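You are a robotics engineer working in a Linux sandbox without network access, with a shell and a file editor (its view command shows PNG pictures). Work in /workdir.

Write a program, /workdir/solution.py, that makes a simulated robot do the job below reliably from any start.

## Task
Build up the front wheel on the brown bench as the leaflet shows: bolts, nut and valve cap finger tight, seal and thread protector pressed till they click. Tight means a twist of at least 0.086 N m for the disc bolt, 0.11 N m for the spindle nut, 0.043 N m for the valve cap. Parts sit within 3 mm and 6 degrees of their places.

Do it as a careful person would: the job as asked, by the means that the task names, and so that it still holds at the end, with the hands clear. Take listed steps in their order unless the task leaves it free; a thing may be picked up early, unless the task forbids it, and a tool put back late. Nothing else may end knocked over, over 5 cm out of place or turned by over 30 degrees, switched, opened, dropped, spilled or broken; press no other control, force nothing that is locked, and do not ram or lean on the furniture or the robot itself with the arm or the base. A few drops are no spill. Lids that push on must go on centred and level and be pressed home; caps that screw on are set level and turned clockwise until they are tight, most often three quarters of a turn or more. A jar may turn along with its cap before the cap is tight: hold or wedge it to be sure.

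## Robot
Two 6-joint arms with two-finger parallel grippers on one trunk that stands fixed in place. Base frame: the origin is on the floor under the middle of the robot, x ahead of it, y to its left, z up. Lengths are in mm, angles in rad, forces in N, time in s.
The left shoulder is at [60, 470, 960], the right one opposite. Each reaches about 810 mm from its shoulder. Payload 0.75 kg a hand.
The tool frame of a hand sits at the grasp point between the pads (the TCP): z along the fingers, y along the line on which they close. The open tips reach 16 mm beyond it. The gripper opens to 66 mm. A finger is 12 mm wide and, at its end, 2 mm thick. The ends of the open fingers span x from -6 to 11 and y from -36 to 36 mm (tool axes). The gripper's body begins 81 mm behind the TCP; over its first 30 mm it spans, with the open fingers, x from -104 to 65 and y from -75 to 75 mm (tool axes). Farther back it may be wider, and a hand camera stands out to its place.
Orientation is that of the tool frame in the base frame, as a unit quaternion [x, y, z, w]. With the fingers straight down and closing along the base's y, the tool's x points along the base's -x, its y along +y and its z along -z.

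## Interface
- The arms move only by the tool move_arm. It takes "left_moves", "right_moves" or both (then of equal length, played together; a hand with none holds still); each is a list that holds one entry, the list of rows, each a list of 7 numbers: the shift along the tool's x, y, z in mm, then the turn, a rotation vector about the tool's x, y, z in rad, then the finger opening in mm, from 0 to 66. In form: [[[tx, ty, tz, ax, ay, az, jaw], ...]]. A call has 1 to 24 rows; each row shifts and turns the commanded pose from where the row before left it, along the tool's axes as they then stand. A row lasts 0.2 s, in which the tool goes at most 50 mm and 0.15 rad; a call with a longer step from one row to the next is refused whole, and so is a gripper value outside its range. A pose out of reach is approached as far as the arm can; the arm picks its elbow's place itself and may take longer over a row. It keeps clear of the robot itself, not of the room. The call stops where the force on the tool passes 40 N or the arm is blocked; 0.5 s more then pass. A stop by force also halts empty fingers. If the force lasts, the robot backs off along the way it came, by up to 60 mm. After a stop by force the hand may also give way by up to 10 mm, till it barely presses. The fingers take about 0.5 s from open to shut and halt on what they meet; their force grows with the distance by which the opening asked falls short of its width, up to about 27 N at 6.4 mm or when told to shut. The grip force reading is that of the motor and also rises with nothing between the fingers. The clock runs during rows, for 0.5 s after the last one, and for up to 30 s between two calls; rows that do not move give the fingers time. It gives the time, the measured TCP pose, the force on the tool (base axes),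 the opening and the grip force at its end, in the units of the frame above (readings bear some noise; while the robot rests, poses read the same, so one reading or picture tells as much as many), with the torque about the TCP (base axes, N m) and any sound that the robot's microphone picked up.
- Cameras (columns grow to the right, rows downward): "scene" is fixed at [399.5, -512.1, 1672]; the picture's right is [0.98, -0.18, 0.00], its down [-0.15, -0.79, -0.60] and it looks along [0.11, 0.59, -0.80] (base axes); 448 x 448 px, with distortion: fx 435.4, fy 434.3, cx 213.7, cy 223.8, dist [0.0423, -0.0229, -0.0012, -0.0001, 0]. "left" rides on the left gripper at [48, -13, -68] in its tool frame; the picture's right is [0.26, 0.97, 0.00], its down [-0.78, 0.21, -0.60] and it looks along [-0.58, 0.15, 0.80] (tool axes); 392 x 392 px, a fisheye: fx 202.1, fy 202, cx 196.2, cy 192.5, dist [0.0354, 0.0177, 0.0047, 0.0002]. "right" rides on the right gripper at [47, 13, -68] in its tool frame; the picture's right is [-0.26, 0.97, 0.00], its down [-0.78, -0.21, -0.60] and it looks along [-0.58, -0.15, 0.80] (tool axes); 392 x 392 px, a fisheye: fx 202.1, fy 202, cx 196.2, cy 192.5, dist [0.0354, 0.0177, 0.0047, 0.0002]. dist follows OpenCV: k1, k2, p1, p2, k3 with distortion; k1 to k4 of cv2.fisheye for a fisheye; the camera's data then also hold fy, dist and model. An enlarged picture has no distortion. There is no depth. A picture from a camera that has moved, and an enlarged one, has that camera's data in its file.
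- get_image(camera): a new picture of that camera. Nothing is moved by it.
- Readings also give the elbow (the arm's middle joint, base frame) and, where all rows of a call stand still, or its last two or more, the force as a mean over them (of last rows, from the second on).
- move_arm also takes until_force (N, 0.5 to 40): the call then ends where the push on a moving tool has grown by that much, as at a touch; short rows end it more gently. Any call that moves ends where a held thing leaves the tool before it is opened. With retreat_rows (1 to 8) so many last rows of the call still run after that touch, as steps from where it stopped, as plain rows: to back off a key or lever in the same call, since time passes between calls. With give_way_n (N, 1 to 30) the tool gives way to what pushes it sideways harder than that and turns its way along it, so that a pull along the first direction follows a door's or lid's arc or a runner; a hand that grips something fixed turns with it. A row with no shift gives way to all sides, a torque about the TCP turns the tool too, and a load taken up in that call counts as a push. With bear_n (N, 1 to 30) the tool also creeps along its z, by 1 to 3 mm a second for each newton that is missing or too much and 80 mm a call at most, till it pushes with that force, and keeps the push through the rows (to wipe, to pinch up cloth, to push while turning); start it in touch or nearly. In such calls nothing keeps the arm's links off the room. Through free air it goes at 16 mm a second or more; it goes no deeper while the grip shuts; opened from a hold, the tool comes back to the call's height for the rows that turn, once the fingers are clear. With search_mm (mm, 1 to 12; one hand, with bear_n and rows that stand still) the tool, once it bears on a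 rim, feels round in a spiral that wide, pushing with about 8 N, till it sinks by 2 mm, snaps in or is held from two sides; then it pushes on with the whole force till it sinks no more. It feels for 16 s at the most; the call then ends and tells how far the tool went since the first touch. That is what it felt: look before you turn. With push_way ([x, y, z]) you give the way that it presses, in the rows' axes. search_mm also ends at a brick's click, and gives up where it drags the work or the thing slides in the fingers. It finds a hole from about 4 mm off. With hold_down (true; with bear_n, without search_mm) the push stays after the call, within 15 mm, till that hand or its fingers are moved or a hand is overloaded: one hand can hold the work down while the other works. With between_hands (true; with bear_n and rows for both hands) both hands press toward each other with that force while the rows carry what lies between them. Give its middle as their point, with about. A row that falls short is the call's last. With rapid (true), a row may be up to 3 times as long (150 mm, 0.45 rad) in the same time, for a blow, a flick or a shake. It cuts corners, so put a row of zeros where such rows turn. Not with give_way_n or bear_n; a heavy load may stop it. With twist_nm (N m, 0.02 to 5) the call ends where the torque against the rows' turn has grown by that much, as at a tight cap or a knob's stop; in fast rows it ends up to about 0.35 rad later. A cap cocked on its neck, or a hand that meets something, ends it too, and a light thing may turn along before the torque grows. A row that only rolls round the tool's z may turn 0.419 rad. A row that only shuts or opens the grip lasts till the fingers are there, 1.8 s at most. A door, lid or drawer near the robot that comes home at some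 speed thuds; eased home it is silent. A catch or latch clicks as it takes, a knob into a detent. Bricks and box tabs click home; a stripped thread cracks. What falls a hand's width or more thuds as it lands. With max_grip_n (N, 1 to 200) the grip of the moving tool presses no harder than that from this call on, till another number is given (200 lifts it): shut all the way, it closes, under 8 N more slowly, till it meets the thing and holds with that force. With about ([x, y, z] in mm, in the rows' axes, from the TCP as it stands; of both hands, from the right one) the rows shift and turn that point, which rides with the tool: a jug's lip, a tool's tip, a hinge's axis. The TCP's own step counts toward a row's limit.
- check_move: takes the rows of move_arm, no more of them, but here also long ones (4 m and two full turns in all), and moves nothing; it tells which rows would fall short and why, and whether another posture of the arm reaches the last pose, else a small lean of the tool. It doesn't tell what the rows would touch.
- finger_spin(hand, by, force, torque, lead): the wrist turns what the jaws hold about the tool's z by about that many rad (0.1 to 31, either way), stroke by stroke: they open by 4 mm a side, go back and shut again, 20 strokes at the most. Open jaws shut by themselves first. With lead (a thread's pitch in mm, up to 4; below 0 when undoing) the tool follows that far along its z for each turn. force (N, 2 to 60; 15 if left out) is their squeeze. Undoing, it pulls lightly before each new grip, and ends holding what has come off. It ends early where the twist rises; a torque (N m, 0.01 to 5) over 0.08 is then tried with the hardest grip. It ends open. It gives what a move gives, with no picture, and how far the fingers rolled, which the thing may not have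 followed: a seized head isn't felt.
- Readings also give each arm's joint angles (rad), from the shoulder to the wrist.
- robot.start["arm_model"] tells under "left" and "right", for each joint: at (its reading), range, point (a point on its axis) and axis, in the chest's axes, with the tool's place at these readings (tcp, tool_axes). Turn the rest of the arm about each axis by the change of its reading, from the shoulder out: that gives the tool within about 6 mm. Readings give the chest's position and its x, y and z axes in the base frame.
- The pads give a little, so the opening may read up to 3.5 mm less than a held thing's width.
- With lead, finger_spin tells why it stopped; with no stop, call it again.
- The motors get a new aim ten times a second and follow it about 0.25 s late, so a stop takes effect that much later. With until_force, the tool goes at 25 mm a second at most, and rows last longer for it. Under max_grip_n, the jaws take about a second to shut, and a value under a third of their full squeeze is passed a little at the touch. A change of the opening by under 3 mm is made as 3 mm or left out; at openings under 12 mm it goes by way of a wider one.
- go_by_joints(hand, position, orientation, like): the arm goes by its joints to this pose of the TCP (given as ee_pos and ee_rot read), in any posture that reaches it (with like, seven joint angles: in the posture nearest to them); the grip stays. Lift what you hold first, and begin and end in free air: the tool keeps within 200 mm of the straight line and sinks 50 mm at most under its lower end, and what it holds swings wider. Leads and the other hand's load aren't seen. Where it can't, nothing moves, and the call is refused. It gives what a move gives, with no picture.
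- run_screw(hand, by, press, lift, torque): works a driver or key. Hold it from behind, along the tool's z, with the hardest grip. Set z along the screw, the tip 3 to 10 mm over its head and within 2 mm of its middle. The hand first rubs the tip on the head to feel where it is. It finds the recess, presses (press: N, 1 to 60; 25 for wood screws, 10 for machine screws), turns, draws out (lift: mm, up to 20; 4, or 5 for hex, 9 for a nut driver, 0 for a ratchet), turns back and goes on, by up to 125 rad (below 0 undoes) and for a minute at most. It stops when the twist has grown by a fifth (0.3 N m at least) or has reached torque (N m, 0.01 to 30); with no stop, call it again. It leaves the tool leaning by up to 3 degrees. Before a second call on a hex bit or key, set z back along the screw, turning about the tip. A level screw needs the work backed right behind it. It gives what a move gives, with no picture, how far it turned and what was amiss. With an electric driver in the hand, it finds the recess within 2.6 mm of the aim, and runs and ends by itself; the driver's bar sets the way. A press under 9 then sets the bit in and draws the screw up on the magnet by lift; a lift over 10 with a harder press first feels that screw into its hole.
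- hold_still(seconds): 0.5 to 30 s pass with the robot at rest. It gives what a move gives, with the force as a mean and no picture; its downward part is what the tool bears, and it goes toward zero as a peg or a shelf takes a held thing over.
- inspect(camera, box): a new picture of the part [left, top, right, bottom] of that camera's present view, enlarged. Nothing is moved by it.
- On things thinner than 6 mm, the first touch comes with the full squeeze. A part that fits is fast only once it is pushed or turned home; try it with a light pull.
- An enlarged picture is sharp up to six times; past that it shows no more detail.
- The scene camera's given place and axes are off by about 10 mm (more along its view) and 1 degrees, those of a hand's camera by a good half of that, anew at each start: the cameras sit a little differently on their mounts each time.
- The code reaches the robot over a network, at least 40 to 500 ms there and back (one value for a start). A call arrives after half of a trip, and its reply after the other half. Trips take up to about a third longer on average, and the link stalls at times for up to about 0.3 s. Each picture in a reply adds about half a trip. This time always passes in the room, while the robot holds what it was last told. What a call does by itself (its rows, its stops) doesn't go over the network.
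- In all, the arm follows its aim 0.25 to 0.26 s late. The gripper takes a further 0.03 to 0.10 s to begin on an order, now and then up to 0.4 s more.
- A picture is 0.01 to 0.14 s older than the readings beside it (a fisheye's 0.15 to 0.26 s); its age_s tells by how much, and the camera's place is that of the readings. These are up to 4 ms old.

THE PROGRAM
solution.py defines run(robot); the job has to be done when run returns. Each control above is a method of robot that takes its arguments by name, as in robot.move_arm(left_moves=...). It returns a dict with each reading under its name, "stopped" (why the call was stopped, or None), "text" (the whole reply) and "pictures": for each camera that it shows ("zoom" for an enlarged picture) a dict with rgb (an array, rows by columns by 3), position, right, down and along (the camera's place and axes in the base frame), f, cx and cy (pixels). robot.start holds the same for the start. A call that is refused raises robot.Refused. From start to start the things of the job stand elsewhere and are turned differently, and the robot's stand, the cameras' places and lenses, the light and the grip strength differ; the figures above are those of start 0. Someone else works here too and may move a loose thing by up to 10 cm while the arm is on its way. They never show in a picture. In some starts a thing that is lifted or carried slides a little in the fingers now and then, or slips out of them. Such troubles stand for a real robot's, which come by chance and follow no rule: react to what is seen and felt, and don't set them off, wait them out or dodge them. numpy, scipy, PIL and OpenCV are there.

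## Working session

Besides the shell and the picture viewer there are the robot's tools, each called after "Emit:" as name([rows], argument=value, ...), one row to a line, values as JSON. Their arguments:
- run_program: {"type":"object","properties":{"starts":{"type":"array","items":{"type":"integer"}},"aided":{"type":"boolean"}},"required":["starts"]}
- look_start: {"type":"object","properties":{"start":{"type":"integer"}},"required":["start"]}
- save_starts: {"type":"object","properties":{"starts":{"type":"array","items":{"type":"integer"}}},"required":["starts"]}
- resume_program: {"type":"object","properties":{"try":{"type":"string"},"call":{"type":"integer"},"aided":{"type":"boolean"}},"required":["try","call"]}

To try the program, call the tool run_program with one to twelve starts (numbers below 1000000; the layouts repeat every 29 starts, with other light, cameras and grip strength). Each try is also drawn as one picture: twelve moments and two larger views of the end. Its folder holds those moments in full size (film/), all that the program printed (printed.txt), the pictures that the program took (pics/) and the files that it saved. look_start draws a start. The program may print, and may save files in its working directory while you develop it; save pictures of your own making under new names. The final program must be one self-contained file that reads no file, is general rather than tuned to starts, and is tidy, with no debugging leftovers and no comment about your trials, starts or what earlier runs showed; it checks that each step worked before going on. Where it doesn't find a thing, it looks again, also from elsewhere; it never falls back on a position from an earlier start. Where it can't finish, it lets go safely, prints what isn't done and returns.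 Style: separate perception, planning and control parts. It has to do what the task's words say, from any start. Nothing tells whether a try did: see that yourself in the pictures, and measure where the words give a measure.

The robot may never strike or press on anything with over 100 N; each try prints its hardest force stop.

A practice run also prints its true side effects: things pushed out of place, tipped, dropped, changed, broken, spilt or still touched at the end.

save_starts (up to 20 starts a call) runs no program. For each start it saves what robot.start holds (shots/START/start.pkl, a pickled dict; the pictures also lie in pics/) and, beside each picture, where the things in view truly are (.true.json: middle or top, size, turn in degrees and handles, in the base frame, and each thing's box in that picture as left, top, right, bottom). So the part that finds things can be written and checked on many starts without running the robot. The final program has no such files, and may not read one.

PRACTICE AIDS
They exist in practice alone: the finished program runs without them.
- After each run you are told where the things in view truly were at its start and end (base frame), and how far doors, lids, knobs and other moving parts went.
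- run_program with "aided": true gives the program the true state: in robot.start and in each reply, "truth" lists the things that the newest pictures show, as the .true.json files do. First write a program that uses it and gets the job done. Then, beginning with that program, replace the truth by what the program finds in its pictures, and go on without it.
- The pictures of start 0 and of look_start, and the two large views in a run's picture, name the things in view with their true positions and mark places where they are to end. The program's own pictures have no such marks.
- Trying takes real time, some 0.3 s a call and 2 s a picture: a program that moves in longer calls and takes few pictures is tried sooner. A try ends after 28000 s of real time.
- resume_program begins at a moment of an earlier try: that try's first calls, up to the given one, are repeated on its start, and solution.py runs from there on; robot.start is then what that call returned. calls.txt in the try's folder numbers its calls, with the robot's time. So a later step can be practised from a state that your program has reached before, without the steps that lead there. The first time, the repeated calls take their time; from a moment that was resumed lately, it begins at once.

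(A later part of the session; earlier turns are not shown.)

```bash
cd /workdir; cat src/f_plan.py
```

```text
# =====================================================================================
# Planning: postures and routes that keep clear of the room
# =====================================================================================

JOINT_LOW = np.array([-3.0, -1.7, 0.33, -2.3, 0.2, -2.9])
JOINT_HIGH = np.array([3.0, 1.19, 2.9, 2.3, 2.1, 2.9])
LEANS = np.array([10, 0, 20, 30, 40, 50]) * DEG
ROOMY = 18.0    # more clearance than this makes a grip no better
FINGER_POINTS = 132     # so many of the hand's points, the first ones, are on the fingers


@lru_cache(maxsize=64)
def hand_points(opening, lens_y=0):
    """Points on the hand's skin, in the tool's frame."""
    depths = np.array([16, 8, 0, -8, -16, -24, -32, -40, -48, -60, -73])
    back, front, inner, outer = (np.interp(depths, [-73, -48, -33, 16], sizes) for sizes in (
        [-21, -28, -22, -5], [21, 30, 25, 10.7], [0, 7, 5.5, 0], [28, 28, 24, 3]))
    points = [np.c_[x, side * (opening / 2 + y), depths]
              for x, y, side in product((back, (back + front) / 2, front), (inner, outer), (-1, 1))]
    blocks = [((-20, 20), range(-75, 76, 15), (-78, -100)),             # rail
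              ((44, 66), (lens_y - 13, lens_y + 13), (-72, -95)),       # camera
              ((-38, 32), (-20, 20), (-88, -130)),                      # body
              ((-112, -85, -60), (-23, 0, 23), (-96, -140)),            # bracket
              ((-37, 22), (-37, 0, 37), (-135, -165, -200))]            # wrist
    return np.vstack(points + [list(product(*block)) for block in blocks])


def finger_gap(tool, opening, points):
    """The least distance of these points from the two wedge-shaped fingers."""
    x, y, z = apply(inverse(tool), points).T
    back, out = 16 - z, np.abs(y) - opening / 2
    return np.max([-back, 0.94 * (-2 - 0.364 * back - x), 0.94 * (x - 8.6 - 0.37 * back),
                   0.11 * back - out, 0.95 * (out - 2 - 0.33 * back)], 0).min()


def post_points(at, radius, low, high, rings=9):
    """Points on the wall of an upright post."""
    rim = radius * level(np.arange(16) * np.pi / 8) + [at[0], at[1], 0]
    return np.vstack([rim + z * UP for z in np.linspace(low, high, rings)])


def box_gap(points, low, high):
    out = np.maximum(np.array(low) - points, points - np.array(high))
    return length(np.maximum(out, 0)) + np.minimum(out.max(-1), 0)


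def post_gap(points, x, y, radius, top):
    out, over = np.hypot(points[..., 0] - x, points[..., 1] - y) - radius, points[..., 2] - top
    return np.hypot(np.maximum(out, 0), np.maximum(over, 0)) + np.minimum(np.maximum(out, over), 0)


def rack_posts(bolts):
    """Posts that fill the rack with these bolts in it; its empty holes may be at either end."""
    first, last = max(product(bolts, bolts), key=lambda pair: length(pair[0] - pair[1]))
    rack = pose(rot_z(heading(last - first)), first)
    return [(*apply(rack, [x, y, 0])[:2], 10, BENCH + 20)
            for x, y in product(np.linspace(length(last - first) - 130, 130, 12), (-9, 9))]


def hand_pose(place, yaw, lean, point=TOE):
    """The tool's pose that brings a point of the hand to this place."""
    axes = tool_axes(yaw, lean)
    return pose(axes, np.asarray(place, float) - axes @ point)


def grip_pose(axis, toe, yaw, lean, roll=0.0):
    """The tool's pose with the pads at an upright axis and the toes at this height."""
    tool = hand_pose([axis[0], axis[1], 0], yaw, lean, PAD)
    tool = shifted(tool, (toe - apply(tool, TOE)[2]) * UP)
    return turned(tool, from_rotvec(roll * level(yaw)), apply(tool, PAD)) if roll else tool


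def kept_above(tool, z):
    """The tool's pose, raised if need be till the fingers end at this height."""
    return shifted(tool, max(0, z - apply(tool, [TOE, HEEL])[:, 2].min()) * UP)


def lying_grip(part, lean):
    """The tool's pose across a lying part; the lean is the one it has once the part is upright."""
    tool = hand_pose(apply(part.pose, 0.61 * part.kind.height * UP), heading(part.pose[:3, 2]),
                     lean - tilt_of(part.pose), PAD)
    return kept_above(tool, BENCH + 0.8)


def poses_round(tool, axis, angle, step=0.1):
    """The poses of a swing about an upright axis."""
    count = int(abs(angle) / step) + 1
    return [turned(tool, rot_z(angle * (i + 1) / count), axis) for i in range(count)]


def yaw_of(tool):
    return heading(np.cross(tool[:3, 1], UP))


def lean_of(tool):
    return np.arctan2(-tool[2, 0], -tool[2, 2])


def hold_of(tool, part):
    """The pose in the tool's frame of a part that the closing pads have set straight."""
    own = inverse(part.pose) @ tool
    axes = tool_axes((part.lying and part.kind.flats) * 30 * DEG, lean_of(own)).T
    pinched = apply(own, PAD)[2] * UP
    return pose(axes, apply(inverse(own), pinched) * [1, 0, 1] - axes @ pinched)


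def bite_of(tool, kind, place):
    """How far an upright part could stand to either side before the pads would squeeze it out."""
    rim = polygon(np.array([(-9, 0, -4), (-2, 0, 16), (9, 0, 16), (16, 0, -4)]), 0.5).edges[:, :3]
    bites = []
    for side in (-0.5, 0.5):
        pad = apply(tool, rim + [0, side * kind.width, 0]) - place
        ahead = pad[pad[:, 2] < 0.8 * kind.height] @ level(yaw_of(tool))
        bites.append(min(ahead.max(initial=-20), -ahead.min(initial=20)))
    return min(bites) + 0.1 * kind.width


def poses_between(a, b, count):
    turn = to_rotvec(a[:3, :3].T @ b[:3, :3])
    start, way = apply(a, TIP), apply(b, TIP) - apply(a, TIP)
    steps = [(a[:3, :3] @ from_rotvec(turn * t), t) for t in np.arange(1, count + 1) / count]
    return [pose(axes, start + way * t - axes @ TIP) for axes, t in steps]


class Room:
    """What the arms have to keep clear of. Loose things are lists of upright posts."""

    def __init__(self):
        self.wheel = None
        self.posts = {}

    @property
    def hub(self):
        return self.wheel[:3, 3]

    def note(self, part):
        radius = 0.55 * part.kind.width
        self.posts[part] = [(*part.place[:2], radius, part.top[2])]
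        if part.lying:
            self.posts[part] = [(x, y, radius, z + radius)
                                for x, y, z in np.linspace(part.place, part.top, 9)[1::2]]

    def forget(self, place):
        """Drops the parts that were noted at this place."""
        self.posts = {thing: posts for thing, posts in self.posts.items()
                      if not (isinstance(thing, Part) and length(thing.middle - place) < 15)}

    def small_posts(self):
        return [post for thing, posts in self.posts.items() if not isinstance(thing, str)
                for post in posts]

    def note_disc(self, disc):
        self.posts["disc"] = [(*disc[:2, 3], 110, disc[2, 3] + 110 * np.sin(tilt_of(disc)))]

    def note_wheel(self, wheel):
        self.wheel = wheel
        x, y, _ = self.hub
        self.posts["hub"] = [(x, y, 50, SPIGOT + 10), (x, y, 6, SPINDLE_TOP + 6), (x, y, 110, SPIGOT)]
        x, y, z = apply(wheel, VALVE)
        self.posts["valve"] = [(x, y, 6, z + 6)]

    def gap(self, points, ignore=()):
        """Distance from each point to the nearest obstacle."""
        gaps = [box_gap(points, (-900, -612, 0), (181, 612, 836))]
        if "bench" not in ignore:
            gaps.append(points[..., 2] - BENCH)
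        if self.wheel is None:
            return np.minimum(gaps[0], box_gap(points, (250, -900, 0), (2000, 900, SPINDLE_TOP)))
        own = points - [self.hub[0], self.hub[1], 0]
        radius = length(own[..., :2])
        if "spokes" not in ignore:
            gaps.append(post_gap(own, 0, 0, 215, 838))
        gaps += [np.hypot(radius - 246, own[..., 2] - 815) - 35,                # tyre
                 box_gap(np.abs(own), (0, 152, 0), (226, 225, 775)),            # wheel stand
                 box_gap(own, (143, -2000, 0), (900, 2000, 902)),               # shelf
                 box_gap(own, (150, -330, 0), (900, 330, 1200)),                # leaflet
                 box_gap(own, (-2000, 565, 0), (900, 2000, 2000)),              # wall
                 box_gap(own, (-340, -2000, 0), (900, -560, 765))]              # the next bench
        posts = [post for thing, posts in self.posts.items() if thing not in ignore for post in posts]
        if posts:
            gaps.append(post_gap(points[..., None, :], *np.transpose(posts)).min(-1))
        return np.min(gaps, 0)

    def is_free(self, spot):
        return self.gap(spot + 3 * UP, ["bench"]) > 35


@dataclass(order=True)
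class Grasp:
    """A pose of the tool for taking a part; grasps compare by their merit."""
    merit: float = -np.inf
    tool: np.ndarray = field(default=None, compare=False)
    opening: float = 0.0


@dataclass(order=True)
class Stroke:
    """A turn of the leaning hand about an upright axis, clockwise from first to last.

    Where the spindle leaves no room for that, it is taken between the fingers as a brace: the left
    finger rests on it while the right one bears on the part.
    """
    merit: float
    lean: float
    first: float
    last: float
    brace: np.ndarray = field(default=None, compare=False)      # the spindle, seen from the axis

    @property
    def middle(self):
        return (self.first + self.last) / 2

    @property
    def entry(self):
        """A heading with which the hand can come down holding the part."""
        return self.middle if self.brace is None else heading(-self.brace)

    def spread(self, yaw):
        """By how much the brace keeps the fingers wider than the part."""
        return 0.0 if self.brace is None else max(0.0, rot_z(-yaw) @ self.brace @ [0.11, 1, 0])

    def tools(self, axis, toe):
        """The poses from first to last; a braced finger also draws back to roll the part."""
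        count = int((self.first - self.last) / 0.138) + 2
        leads = np.linspace(2, -2, count) * (self.brace is not None)
        return [grip_pose(axis + rot_z(yaw) @ [lead, self.spread(yaw) / 2, 0], toe, yaw, self.lean)
                for yaw, lead in zip(np.linspace(self.first, self.last, count), leads)]


class Planner:
    """Finds the postures and routes of one arm."""

    def __init__(self, linkage, room):
        self.linkage, self.room = linkage, room
        self.lens_y = -14 * np.sign(linkage.shoulder[1])

    def bearing_of(self, place):
        return heading(np.asarray(place) - self.linkage.shoulder)

    def reaches(self, tool, elbow=0.0):
        """Whether the arm can take this pose with its elbow bent by at least so much."""
        q = self.linkage.joints(tool)
        return bool(np.all(q > JOINT_LOW) and np.all(q < JOINT_HIGH) and q[2] > elbow)

    def strain(self, tool):
        """Grows as the arm nears its full stretch, or the wrist is straight or wound up."""
        q = self.linkage.joints(tool)
        return (np.interp(q[2], [0.3, 0.75, 1.1], [3.2, 0.5, 0]) + 6 * max(0, 0.5 - q[4])
                + 0.4 * abs(q[3]) + 0.4 * abs(q[5]))

    def clearance(self, tool, opening, ignore=(), load=()):
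        """The least distance of the hand, its load and the forearm from the room."""
        skin = apply(tool, hand_points(round(opening), self.lens_y))
        _, points, _ = self.linkage.frames(self.linkage.joints(tool))
        gaps = self.room.gap(np.vstack([skin, apply(tool, np.reshape(load, (-1, 3))),
                                        np.linspace(points[2], points[3], 5)]), ignore)
        return min(gaps[:-5].min(), gaps[-5:].min() - 40, skin[FINGER_POINTS:, 2].min() - BENCH)

    def best_grasp(self, options, opening, ignore):
        """The best of these grips, each given with how far its lean is from the favoured one."""
        best = Grasp()
        for tool, unfavoured in options:
            if self.reaches(tool) and self.reaches(shifted(tool, 40 * UP)):
                ease = 30 - 4 * self.strain(tool) - 6 * abs(unfavoured)
                if ease + ROOMY > best.merit:
                    gap = self.clearance(tool, opening, ("bench", *ignore))
                    if gap > 6 and ease + min(gap, ROOMY) > best.merit:
                        best = Grasp(ease + min(gap, ROOMY), tool, opening)
        return best

    def grasp(self, kind, place, leans, turn=None, ignore=()):
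        """The best plain grip on an upright part; turn is that of its flats."""
        bearing, toe = self.bearing_of(place), max(place[2] + kind.toe, BENCH - 1)
        yaws = bearing + np.arange(-100, 101, 10) * DEG
        if kind.flats and turn is not None:
            yaws = bearing + wrap(turn - bearing, 60 * DEG) + np.arange(-2, 3) * 60 * DEG
        return self.best_grasp(((grip_pose(place, toe, yaw, lean), lean - leans[0])
                                for lean, yaw in product(leans, yaws)), kind.width + 12, ignore)

    def lying_grasp(self, part, leans):
        """The best grip across a lying part, with one of these leans from its axis."""
        return self.best_grasp(((lying_grip(part, lean), 0) for lean in leans),
                               LYING[part.kind].girth + 14, [part])

    def moving_grasp(self, part):
        """The best grip, across or lengthwise, with which a lying part can be laid elsewhere."""
        best, kind = Grasp(), part.kind
        for quarter, lean, short in product(range(4), np.arange(-30, 51, 10) * DEG, (0, 2, -2)):
            opening, height = (LYING[kind].girth + 9, 0.61 * kind.height)
            if quarter % 2:
                opening, height = kind.height + 10, kind.height / 2
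            yaw = heading(part.pose[:3, 2]) + quarter * np.pi / 2
            place = apply(part.pose, height * UP) - short * level(yaw)
            tool = kept_above(hand_pose(place, yaw, lean, PAD), BENCH + 0.8)
            if opening < 50 and self.reaches(tool) and self.reaches(shifted(tool, 40 * UP)):
                gap = self.clearance(tool, opening, ("bench", part))
                merit = (np.interp(gap, [-100, 3, 15], [-100, 3, 8]) - 0.5 * self.strain(tool)
                         - quarter % 2 - abs(short) / 2)
                best = max(best, Grasp(merit, tool, opening))
        return best

    def cramped_grasp(self, kind, place, ignore):
        """The best grip, rolled or shallow if need be, on a part that is hard to get at."""
        opening = (1.15 if kind.flats else 1) * kind.width + 7

        def grasp(settings):
            yaw, lean, roll, higher, shorter = settings
            toe = max(kind.toe, 2 + (opening / 2 + 2) * abs(np.sin(roll))) + 10 * higher
            tool = grip_pose(place - 10 * shorter * level(yaw), place[2] + toe, yaw, lean, roll)
            if not (self.reaches(tool) and -0.3 < lean < 1 and abs(roll) < 0.6 and higher >= 0):
                return Grasp()
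            gap = self.clearance(tool, opening, ("bench", *ignore))
            return Grasp(np.interp(gap, [-100, 3, 10], [-100, 3, 6]) - 0.5 * self.strain(tool)
                         + np.interp(bite_of(tool, kind, place), [-20, 2.5, 5], [-45, 0, 2])
                         - 4 * abs(roll) - higher, tool, opening)

        steps = np.random.default_rng(0).normal(size=(300, 5)) * np.geomspace(0.15, 0.01, 300)[:, None]
< truncated lines 318-366 >
...ol) for tool in tools]), []
        novelty = 1 / (1 + length(joints - joints.mean(0)))
        for _ in range(min(count, len(tools))):
            chosen.append(novelty.argmax())
            novelty = length((joints[:, None] - joints[chosen]) * [4, 2, 2, 1, 2, 1]).min(1)
        return [tools[i] for i in chosen]

    def strokes(self, axis, toes, opening, angle, posts=None):
        """For each lean, the best first, a turn of up to this angle that is free at these heights."""
        found, yaws = {}, self.bearing_of(axis) + np.arange(120, -121, -3) * DEG
        for lean in np.arange(5, 51 if posts is None else 56, 5) * DEG:
            run = []
            for yaw in yaws:
                tools = [grip_pose(axis, toe, yaw, lean) for toe in toes]
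                if not (all(self.reaches(tool, 0.6) for tool in tools)
                        and (posts is None or finger_gap(tools[0], opening, posts) > 2)
                        and self.clearance(tools[0], opening, ("hub", "valve")) > 6):
                    run = []
                    continue
                run = [item for item in run if item[0] - yaw < angle + DEG]
                run.append((yaw, max(map(self.strain, tools))))
                merit = np.sqrt(run[0][0] - yaw) - 0.25 * lean - 0.12 * max(s for _, s in run)
                stroke = Stroke(merit, lean, run[0][0], yaw)
                found[lean] = max(stroke, found.get(lean, stroke))
        return sorted(found.values(), reverse=True)

    def bolt_strokes(self, axis):
        """Free strokes past the spindle, or braced ones where those would be too short."""
        hub, toes = self.room.hub, (872, 900)
        free = self.strokes(axis, toes, 22, 120 * DEG, post_points(hub, 6, SPIGOT, SPINDLE_TOP))
        line_to_bolt, braced = heading(axis - hub), []
        if free and free[0].first - free[0].last > 38 * DEG:
            return free
        for lean in np.array([40, 45, 50, 55]) * DEG:
            yaws = [yaw for yaw in line_to_bolt + np.arange(45, -4, -3) * DEG
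                    if self.reaches(grip_pose(axis, toes[0] + 8, yaw, lean), 0.55)]
            if yaws and yaws[-1] < line_to_bolt:
                strain = max(self.strain(grip_pose(axis, toes[1], yaw, lean)) for yaw in yaws)
                braced.append(Stroke(np.sqrt(yaws[0] - yaws[-1]) - 0.25 * lean - 0.12 * strain,
                                     lean, yaws[0], yaws[-1], hub - axis))
        return sorted(braced, reverse=True) or free

    def lifted(self, tool, by):
        """The pose that much higher, drawn in as far as the arm's reach demands."""
        tool = shifted(tool, by * UP)
        wrist = self.linkage.wrist(tool)
        excess = length(wrist[:2]) - np.sqrt(max(595 ** 2 - wrist[2] ** 2, 0))
        return shifted(tool, -max(excess, 0) * level(heading(wrist)))

    def swing(self, a, b, step):
        """Postures from one pose to another with every joint moving evenly."""
        qa, qb = self.linkage.joints(a), self.linkage.joints(b)
        marks = [self.linkage.tool(q) for q in np.linspace(qa, qb, 5)]
        hops = [twist_between(*pair) for pair in zip(marks, marks[1:])]
        count = 4 * max(max(length(hop[:3]) / step, length(hop[3:]) / 0.11) for hop in hops)
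        count = int(max(count, np.abs(qb - qa).max() / 0.15)) + 1
        return [self.linkage.tool(q) for q in np.linspace(qa, qb, count + 1)[1:]]

    def route(self, start, goal, opening, load=(), step=35):
        """Poses that lead up, across and down, no higher than it takes to keep clear."""
        def least_gap(path):
            return min(self.clearance(tool, opening, load=load) for tool in path)

        def leg(a, b):
            return poses_between(a, b, int(np.ceil(length(b[:3, 3] - a[:3, 3]) / (0.6 * step))))

        best = -np.inf, self.swing(start, goal, step)
        for height in np.arange(min(start[2, 3], goal[2, 3]), 1120, 25):
            above = [self.lifted(tool, height - tool[2, 3]) if height > tool[2, 3] + 1 else tool
                     for tool in (start, goal)]
            up, down = leg(start, above[0]), leg(goal, above[1])
            up, down = ([end] + list(takewhile(self.reaches, way))
                        for end, way in ((start, up), (goal, down)))
            across = self.swing(up[-1], down[-1], step)
            gap = least_gap([up[-1]] + across)
            if gap > best[0] + 1:
                best = gap, up[1:] + across + down[-2::-1]
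            if gap > 28:
                break
        return best[1]


def bench_cells(hub):
    """Middles of the patches into which the bench top round the wheel is parted."""
    rows = np.arange(-280, 120, 95)
    return [np.array([hub[0] + x, hub[1] + y, BENCH]) for i, x in enumerate(rows)
            for y in np.arange(-465, 500, 95)[::(-1) ** i] if np.hypot(x, y) > 270]


def disc_cells(hub):
    """Places, on the wheel and beside it, round which a fallen disc is sought."""
    return [np.array([hub[0] + x, hub[1] + y, 855 if np.hypot(x, y) < 290 else 785])
            for x, y in product((-190, -60, 70), range(-190, 461, 130))]


@dataclass
class Handover:
    """A standing part that each planner has to be able to grip with one of its leans."""
    kind: Kind
    users: list
    height: float = 0.0

    def rate(self, spot, ignore=(), least=-np.inf):
        """The merit of the poorest grip there, if it can pass the least, and the best turn."""
        best = least, None
        for turn in np.arange(6) * 10 * DEG if self.kind.flats else [None]:
            merit = np.inf
            for planner, leans in self.users:
                if merit > best[0]:
                    grasp = planner.grasp(self.kind, spot + self.height * UP, leans, turn, ignore)
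                    merit = min(merit, grasp.merit)
            if merit > best[0] and not self.forgives(spot + self.height * UP, turn, ignore):
                merit -= 20
            best = max(best, (merit, turn), key=lambda option: option[0])
        return best

    def forgives(self, place, turn, ignore):
        """Whether the grips are still there if the part ends up a little farther off and turned."""
        turns = [None] if turn is None else [turn - 8 * DEG, turn + 8 * DEG]
        return all(planner.grasp(self.kind, place + 6 * level(planner.bearing_of(place)), leans, turn,
                                 ignore).tool is not None
                   for (planner, leans), turn in product(self.users, turns))


@dataclass
class Relay:
    """A lying part that the giver has to lay down such that one of the takers can stand it up."""
    kind: Kind
    hold: np.ndarray
    giver: Planner
    takers: list

    def rate(self, spot, least=-np.inf):
        """The merit of the poorer grip there, if it can pass the least, and the best turn."""
        best = least, None
        for turn in np.arange(24) * 15 * DEG:
            part = Part(self.kind, lying_pose(self.kind, spot, turn))
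            merit = self.giver.best_grasp([(part.pose @ inverse(self.hold), 0)], 40, ()).merit
            if merit > best[0]:
                merit = min(merit, max(0, *(taker.lying_grasp(part, LYING[self.kind].leans).merit
                                            for taker in self.takers)))
            best = max(best, (merit, turn), key=lambda option: option[0])
        return best


def handover_spot(room, handovers):
    """The free place on the bench that suits all these handovers best, or None."""
    best = -np.inf, None
    for x, y in product(np.arange(-295, -90, 15), np.arange(-440, -60, 15)):
        spot, merit = np.array([room.hub[0] + x, room.hub[1] + y, BENCH]), np.inf
        if room.is_free(spot):
            for handover in handovers:
                merit = min(merit, handover.rate(spot, least=best[0])[0])
            best = max(best, (merit, spot), key=lambda option: option[0])
    return best[1]


DISC_PAD = np.array([3.4, 0.0, 6.0])     # the point of the hand that holds the disc's inner ring
DISC_ROLL = 25 * DEG
DISC_WEIGHT = 6.0


def ring_grip(window, side, lean, roll):
    """One finger in the disc's middle and one in a window; the roll keeps the disc from sagging.

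    Fingers that lean far are set a little ahead and higher, to clear the spoke behind them.
    """
    place, yaw = 41.2 * level(window) - DISC_THICKNESS / 2 * UP, window + side * np.pi / 2
    tool = hand_pose(place, yaw, lean, DISC_PAD)
    return shifted(turned(tool, from_rotvec(-roll * level(window + np.pi / 2)), place),
                   max(0, lean - 35 * DEG) * (17 * level(yaw) + 8 * UP))


def rest_points(disc):
    """Points on the bars of the rest, given the pose of the disc on it."""
    bars = [*product(range(-70, 71, 4), (-54, -48, -42, 42, 48, 54)),
            *product((-6, 0, 6), range(-40, 41, 4))]
    return apply(disc, [(x, y, z) for (x, y), z in product(bars, (-4, -10))])


def disc_burden(linkage, disc, tool):
    """By how many N m the arm and the held disc ask more of the shoulder than it surely lifts."""
    q = linkage.joints(tool)
    lever = (disc[:3, 3] - linkage.shoulder) @ level(q[0]) / 1000
    return linkage.weight_torques(q)[0] + DISC_WEIGHT * lever - 12.7


def drawn_nearer(linkage, disc, relief):
    """The disc's pose so much nearer that it eases the shoulder by these N m."""
    return shifted(disc, -42 * relief * level(heading(disc[:3, 3] - linkage.shoulder)))


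def disc_marks(hub, disc, goal):
    """The poses in which the disc's way bends: it goes up, level, low across the wheel and down."""
    start, end = (np.array([*at[:2], np.interp(length((at - hub)[:2]), [150, 400], [960, 925])])
                  for at in (disc[:3, 3], goal[:3, 3]))
    return [disc, pose(disc[:3, :3], start), upright(disc, start), pose(goal[:3, :3], end), goal]


def disc_route(hub, grip, start, goal, step):
    """The tool's poses that carry the disc, a step apart where they lead across."""
    marks = [disc @ grip for disc in disc_marks(hub, start @ inverse(grip), goal @ inverse(grip))]
    route = []
    for a, b in zip(marks, marks[1:]):
        span = max(length((b - a)[:3, 3] * [1, 1, 1.7]), 200 * length(twist_between(a, b)[3:]))
        route += poses_between(a, b, int(span / step) + 1)
    return route


def disc_takes(planner, disc, rest, failed):
    """Gives the cost, window, side and lean of each grip that the arm can take on the disc."""
    hub = planner.room.hub
    snags = np.vstack([rest, post_points(hub, 6, SPIGOT, SPINDLE_TOP),
                       *(apply(pose(at=hub), ring(r, 0).edges[:, :3]) for r in (20, 30, 40, 50))])
    for window, side, lean in product(np.arange(22.5, 360, 45) * DEG, (1, -1),
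                                      np.arange(10, 46, 5) * DEG):
        take = disc @ ring_grip(window, side, lean, DISC_ROLL)
        gap = planner.clearance(take, 33, ("bench", "disc", "hub", "spokes"))
        if planner.reaches(take, 0.7) and gap > -6:
            yield (sum(max(0, 1 - finger_gap(take, opening, snags)) for opening in (0, 8, 16, 27))
                   + 2 * max(0, BENCH - 2 - apply(take, hand_points(33))[:, 2].min())
                   + 4 * sum(length((take - disc)[:3, 3] - place) < 15 for place in failed)
                   + max(0, 8 - gap) + np.interp(lean / DEG, [10, 35, 45], [0, 2, 8])
                   + 13 * max(0, disc_burden(planner.linkage, disc, take))
                   + planner.strain(take), window, side, lean)


@lru_cache(maxsize=None)
def disc_release(side, lean, roll):
    """The tool's pose, from the hub, for letting the disc go, and how far off centre that is."""
    spindle = post_points((0, 0), 6, SPIGOT - FLANGE, SPINDLE_TOP - FLANGE)
    tool = ring_grip(0, side, lean, roll)
    tool = shifted(tool, (SPIGOT + 1.5 - FLANGE - apply(tool, hand_points(25))[:, 2].min()) * UP)
    for off, angle in product(range(0, 19, 2), np.arange(16) * np.pi / 8):
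        if finger_gap(shifted(tool, off * level(angle)), 31, spindle) > 2.5:
            return shifted(tool, off * level(angle)), off
    return tool, np.inf


def plan_disc(planner, disc, rest, failed):
    """The tool's pose in the disc's frame for taking it, and its pose for letting go on the hub.

    There the hand may lean more and roll less, which tilts the disc.
    """
    hub, best = planner.room.hub, (np.inf, None)
    tilts = list(product(np.array([0, 5, 10, 15]) * DEG, np.array([3, 7, 11, 15]) * DEG))
    for risk, window, side, lean in sorted(disc_takes(planner, disc, rest, failed)):
        grip = ring_grip(window, side, lean, DISC_ROLL)
        for quarter, (more, less) in product(np.arange(4) * np.pi / 2, tilts):
            give, off = disc_release(side, lean + more, DISC_ROLL - less)
            give = pose(rot_z(quarter + window), hub) @ give
            over = shifted(give, 55 * UP)
            cost = risk + off / 6 + 10 * more + 7 * less + planner.strain(over)
            if cost < best[0] and planner.reaches(over, 0.8):
                route = disc_route(hub, grip, disc @ grip, over, 70)
                elbow = min(planner.linkage.joints(tool)[2] for tool in route)
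                cost += np.interp(elbow, [0.6, 0.9, 1.15], [10, 2, 0])
                if cost < best[0] and all(planner.reaches(tool, 0.6) for tool in route):
                    best = cost, (grip, give)
                    plan_disc.note = (round(window / DEG), side, round(lean / DEG), round(more / DEG), round(less / DEG), off, float(round(risk, 1)), float(round(elbow, 2)))  # say(
    return best[1]


def disc_lift(planner, disc, grip):
    """The way in which the disc is to be lifted: straight up, or away from what is beside it."""
    def merit(way):
        shifts = np.array([way / 2, *(way + z * UP for z in (0, 25, 50, 75))])
        lifted = shifted(disc, way)
        gaps = planner.room.gap(rim + shifts[:, None], ("bench", "hub", "spokes"))
        return (gaps.min(1).clip(max=[5, 15, 15, 15, 15]).sum() - length(way) / 100
                - 100 * max(0, disc_burden(planner.linkage, lifted, lifted @ grip) - 0.2))

    rim = apply(disc, ring(110, 0, count=32).edges[:, :3])
    asides = [0] + [r * level(a) for r, a in product((25, 50), np.arange(8) * np.pi / 4)
                    if length((disc[:3, 3] - planner.room.hub)[:2]) > 200]
    return max((40 * UP + aside for aside in asides), key=merit)


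def spoke_grip(planner):
    """The tool's pose, in the frame of the disc on the hub, that holds one of its near spokes."""
    seat, depth, grips = pose(at=planner.room.hub + DISC_THICKNESS * UP), 11, []
    for spoke, lean in product(np.array([135, 180]) * DEG, np.arange(10, 36, 5) * DEG):
        radius = 68.5 - (depth * np.tan(lean + 20 * DEG) - 10 * np.cos(lean)) / 2
        grip = hand_pose(radius * level(spoke) - depth * UP, spoke + np.pi, lean)
        if planner.reaches(shifted(seat @ grip, 30 * UP)):
            grips.append((planner.strain(seat @ grip) + abs(lean - 20 * DEG), grip))
    return min(grips, key=lambda option: option[0])[1]
```

```bash
cd /workdir; sed -n 315,370p src/f_plan.py; cat src/g_arm.py
```

```text
                         - 4 * abs(roll) - higher, tool, opening)

        steps = np.random.default_rng(0).normal(size=(300, 5)) * np.geomspace(0.15, 0.01, 300)[:, None]
        grid = product(np.arange(0, 6.28, 0.25), np.arange(-0.1, 1, 0.2), (-0.5, -0.25, 0, 0.25, 0.5))
        found = []
        for settings in sorted(([*g, 0.1, 0] for g in grid), key=grasp)[-4:]:
            best = grasp(settings)
            for step in steps:
                other = grasp(settings + step)
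                if other > best:
                    best, settings = other, settings + step
            found.append(best)
        return max(found)

    def way_out(self, grasp, count, ignore):
        """Poses, 5 mm apart, that lead up from a grip; the first keep the part between the pads."""
        path, across = [grasp.tool], grasp.tool[:3, 1]
        ways = np.vstack([UP, *(level(np.arange(8) * np.pi / 4) + z * UP for z in (3, 1, 0.15))])
        for step in range(count):
            options = unit(ways - (step < 4) * np.outer(ways @ across, across))
            tools = list(filter(self.reaches, (shifted(path[-1], 5 * way) for way in options
                                               if way[2] > 0)))
            path.append(max(tools or path[-1:], key=lambda tool: 0.4 * tool[2, 3] + min(
                self.clearance(tool, grasp.opening, ("bench", *ignore)), 6 + step / 2)))
        return path

    def views(self, place, distance=200):
        """Merits and poses, the best first, of slanting looks at a place along the fingers."""
        views, yaws = [], self.bearing_of(place) + np.arange(-80, 81, 20) * DEG
        for yaw, lean in product(yaws, np.array([10, 25, 40, 55]) * DEG):
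            tool = hand_pose(place, yaw, lean, np.array([48 - 0.2 * distance, 0, distance - 70]))
            if self.reaches(tool) and self.clearance(tool, 66) > 25:
                sight = np.linspace(place, apply(tool, LENS), 9)[2:]
                gap = self.room.gap(sight, ("bench", *self.room.posts)).min()
                views.append((min(gap, 60) / 20 - self.strain(tool) - 3 * abs(lean - 25 * DEG), tool))
        return sorted(views, key=lambda view: -view[0])

    def varied_views(self, place, count):
        """Poses, as unlike as can be, in which the camera sees the place ahead of the fingers."""
        bearing, tools = self.bearing_of(place), []
        nearest = min(length((place - self.linkage.shoulder)[:2]) - 20, 700)
        for back, side, height, yaw, lean in product((0, 60, 130), (-130, 0, 130), (955, 1020, 1090),
                                                     range(-75, 76, 25), range(0, 61, 15)):
            tip = self.linkage.shoulder * [1, 1, 0] + rot_z(bearing) @ [nearest - back, side, height]
            tool = hand_pose(tip, bearing + yaw * DEG, lean * DEG)
            sight = unit(place - apply(tool, LENS))
            x, y, z = sight @ tool[:3, :3]
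            if (sight[2] < -0.5 and -0.25 * z < x < 0.15 * z and abs(y) < 0.6 * z
                    and self.reaches(tool) and self.strain(tool) < 2
                    and self.clearance(tool, 66) > 40):
                tools.append(tool)
        joints, chosen = np.array([self.linkage.joints(tool) for tool in tools]), []
        novelty = 1 / (1 + length(joints - joints.mean(0)))
        for _ in range(min(count, len(tools))):
            chosen.append(novelty.argmax())
            novelty = length((joints[:, None] - joints[chosen]) * [4, 2, 2, 1, 2, 1]).min(1)
# =====================================================================================
# Control: one soft arm
# =====================================================================================

class Trouble(Exception):
    """A step didn't work."""


class Lost(Trouble):
    """A part isn't where it was thought to be."""

    def __init__(self, part, where):
        super().__init__(f"the {part.kind.name} isn't {where}")
        self.part = part


class Missing(Trouble):
    """A thing isn't to be seen anywhere, so there is no use in trying again."""


class Arm:
    """Moves one hand to true poses, allowing for its joints' friction, sag and give."""
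    PLAY = np.array([2.6, 6.5, 5, 2.5, 3, 3]) * 1e-3        # rad by which friction holds joints back
    DRAG = np.array([1, 1, 0, 5]) * 1e-3                    # more of it, to the N m of the arm's weight
    STICK = np.array([0.6, 1, 1, 0.7, 1, 0.7])              # how much of that outlasts a row
    SAG = np.array([2.35, 1.9, 8, 3]) * 1e-3                # rad to the N m of the arm's weight
    GIVE = np.array([14.5, 4.1, 3.2, 19, 11, 90]) * 1e-3    # rad to the N m of a load
    RUN_UP = np.array([-3, 12, -10, -3, -5, -3]) * 1e-3     # the last motion before a precise stop
    OPEN = 66.0

    def __init__(self, robot, side, calibration, planner):
        self.robot, self.side, self.calibration, self.planner = robot, side, calibration, planner
        self.linkage = planner.linkage
        self.jaw, self.load, self.weight, self.sounds = self.OPEN, (), 0.0, []
        self.lag = np.zeros(6)
        self.read(robot.start)
        self.rest()

    def read(self, reply):
        def reading(name):
            return np.array(reply[f"{self.side}_{name}"], float)

        axes = Rotation.from_quat(reading("ee_rot")).as_matrix()
        self.joints = self.linkage.joints(pose(axes, reading("ee_pos")))
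        self.posture, self.force = reading("joint angles"), reading("wrist_force")
        self.width, self.still = float(reading("gripper_width")), False
        if reply.get("heard"):
            self.sounds.append(str(reply["heard"]))
        return reply

    @property
    def tool(self):
        return self.calibration.true_tool(self.side, self.joints)

    def at(self, point=TOE):
        return apply(self.tool, point)

    def send(self, aims, **options):
        """Plays commanded poses as rows; tells why that was stopped, or None."""
        rows, before = [], self.aim
        for aim in aims:
            hop = twist_between(before, aim)
            count = int(max(length(hop[:3]) / 45, length(hop[3:]) / 0.145)) + 1
            for step in poses_between(before, aim, count):
                rows.append((step, [float(v) for v in (*twist_between(before, step), self.jaw)]))
                before = step
        for first in range(0, len(rows), 24):
            batch = rows[first:first + 24]
            self.aim = batch[-1][0]
            moves = {f"{self.side}_moves": [[row for _, row in batch]]}
            reply = self.read(self.robot.move_arm(**moves, **options))
            if reply["stopped"] or "out of reach" in reply["text"]:
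                self.rest()
                return reply["stopped"] or "out of reach"
        return None

    def command(self, aim):
        """Sets the commanded pose outright, which suits only one that is very near."""
        try:
            self.aim, before = aim, self.aim
            self.read(self.robot.go_by_joints(
                hand=self.side, position=aim[:3, 3].tolist(), like=self.posture.tolist(),
                orientation=Rotation.from_matrix(aim[:3, :3]).as_quat().tolist()))
        except self.robot.Refused:
            self.aim = before
            return False
        return True

    def rest(self):
        """Takes the present pose as the commanded one, which a stop leaves unknown."""
        self.goal, self.way, self.push = self.tool, np.zeros(6), np.zeros(3)
        self.aim = self.linkage.tool(self.joints)
        self.command(self.aim_for(self.joints))

    def give(self, q, push, point):
        """How far the joints yield when this point of the hand pushes with that force."""
        levers = self.linkage.jacobian(q, apply(self.linkage.tool(q), point))[:3] / 1000
        return self.GIVE * (push @ levers)

    def aim_for(self, q, point=TOE):
        """The command under which the joints come to these readings, the way they now move."""
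        torques = self.linkage.weight_torques(q)
        play = self.PLAY + np.r_[0, self.DRAG * np.abs(torques), 0]
        lag = self.lag * (1 if self.weight else (1 + self.way * np.sign(self.RUN_UP)) / 2)
        give = self.give(q, self.push, point)
        if self.weight:
            give += self.give(q, self.weight * UP, np.mean(self.load, 0))
        return self.linkage.tool(q + lag + play * self.way + give - np.r_[0, self.SAG * torques, 0])

    def follow(self, tools, push=(0, 0, 0), point=TOE, opening=None, **options):
        """Takes any new opening and goes through the poses, while the push changes by 5 N a row."""
        start, change = self.push, np.array(push, float) - self.push
        rise = max(1, int(np.ceil(length(change) / 5)))
        aims, before = [], self.calibration.joints_for(self.side, self.goal)
        tools = list(tools) + [tools[-1]] * (rise - len(tools))
        path = [self.calibration.joints_for(self.side, tool) for tool in tools]
        if np.any(path < np.minimum(JOINT_LOW, before) - 0.12) or np.any(path > JOINT_HIGH + 0.1):
            raise Trouble(f"the {self.side} arm can't take a pose that the step needs")
        for row, q in enumerate(path):
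            self.way, before = np.clip(self.STICK * self.way + (q - before) / 0.004, -1, 1), q
            self.push = start + change * min(1, (row + 1) / rise)
            aims.append(self.aim_for(q, point))
        if opening is not None:
            self.jaw, aims = opening, [self.aim] + aims
        self.goal = tools[-1]
        return self.send(aims, **options)

    def move(self, tool, step=12.0, **options):
        """Goes straight, by so many mm a row."""
        hop = twist_between(self.goal, tool)
        count = int(max(length(hop[:3]) / step, length(hop[3:]) / 0.08)) + 1
        return self.follow(poses_between(self.goal, tool, count), **options)

    def shift(self, by, **options):
        return self.move(shifted(self.goal, by), **options)

    def rise(self, height):
        """Goes straight up till the toes are truly this high."""
        for _ in range(4):
            if self.at()[2] < height:
                self.move(self.planner.lifted(self.goal, height + 4 - self.at()[2]), step=8)

    def bear_with(self, stopped, count):
        """Near full stretch the joints' friction alone may pass for a force and stop the arm."""
        if count > 3 or self.joints[2] > 1.15 or "force" not in stopped:
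            raise Trouble(f"the {self.side} arm was {stopped}")

    def travel(self, tool, step=35.0):
        """Goes there round what is in the way."""
        self.lag = 0.7 * self.lag
        for count in range(1, 9):
            stopped = self.follow(self.planner.route(self.goal, tool, max(self.jaw, self.width),
                                                     self.load, step))
            if not stopped:
                return
            self.bear_with(stopped, count)

    def approach(self, tool):
        """Comes to a near pose with each joint on the same side of its friction every time."""
        q = self.calibration.joints_for(self.side, tool)
        self.way = -np.sign(self.RUN_UP)
        stopped = self.send([self.aim_for(q - self.RUN_UP)])
        if stopped:
            return stopped
        self.goal, self.way = tool, np.sign(self.RUN_UP)
        return None if self.command(self.aim_for(q)) else self.send([self.aim_for(q)])

    def is_at(self, tool, point, side, height, slack=1.0):
        miss = self.at(point) - apply(tool, point)
        return max(length(miss[:2]) / side, abs(miss[2]) / height,
                   length(twist_between(self.tool, tool)[3:]) / DEG) < slack

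    def settle(self, tool, point=TOE, side=0.7, height=1.2):
        """Corrects the command, in free air, till the point is about that near to its place."""
        stops, lag = 0, self.lag
        for slack in (1, 1, 1.1, 1.25, 1.4, 1.6, 1.8, 2, 2.5, 3):
            far = length(twist_between(self.goal, tool) * [1, 1, 1, 100, 100, 100]) > 3
            stopped = (far or self.weight or self.push.any()) and self.move(tool, step=8)
            if not (stopped or self.weight or side > 1.3 and self.is_at(tool, point, side, height)):
                stopped = self.approach(tool)
            if stopped:
                stops += 1
                self.bear_with(stopped, stops)
            elif self.is_at(tool, point, side, height, slack):
                return
            else:
                self.learn(0.9 if length(self.at(point) - apply(tool, point)) > 1.5 else 0.5)
        say("unsettled", self.at(point) - apply(tool, point))
        self.lag = lag

    def learn(self, gain):
        miss = self.calibration.joints_for(self.side, self.goal) - self.joints
        self.lag = np.clip(self.lag + gain * miss, -0.025, 0.025)

    def drag(self, tool, point, limit, near=0.4):
        """Pulls a held thing level with a growing force till the point is at its place."""
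        push = np.zeros(3)
        for _ in range(12):
            stopped = self.move(tool, step=3, push=push, point=point)
            miss = (apply(tool, point) - self.at(point))[:2]
            if stopped or length(miss) < near:
                break
            levers = self.linkage.jacobian(self.joints, self.at(point))[:2]
            push[:2] += 700 * np.linalg.solve(levers * self.GIVE @ levers.T, miss)
            push *= min(1, limit / length(push))

    def relax(self):
        """Stops pushing on what the hand touches."""
        self.move(self.tool)

    def grip(self, opening):
        self.jaw = np.clip(opening, 0, self.OPEN)
        self.send([self.aim])
        return self.width

    def wait(self, seconds=0.5):
        self.read(self.robot.hold_still(seconds=seconds))
        self.still = True

    def come_to_rest(self):
        if not self.still:
            self.wait(0.6)
```

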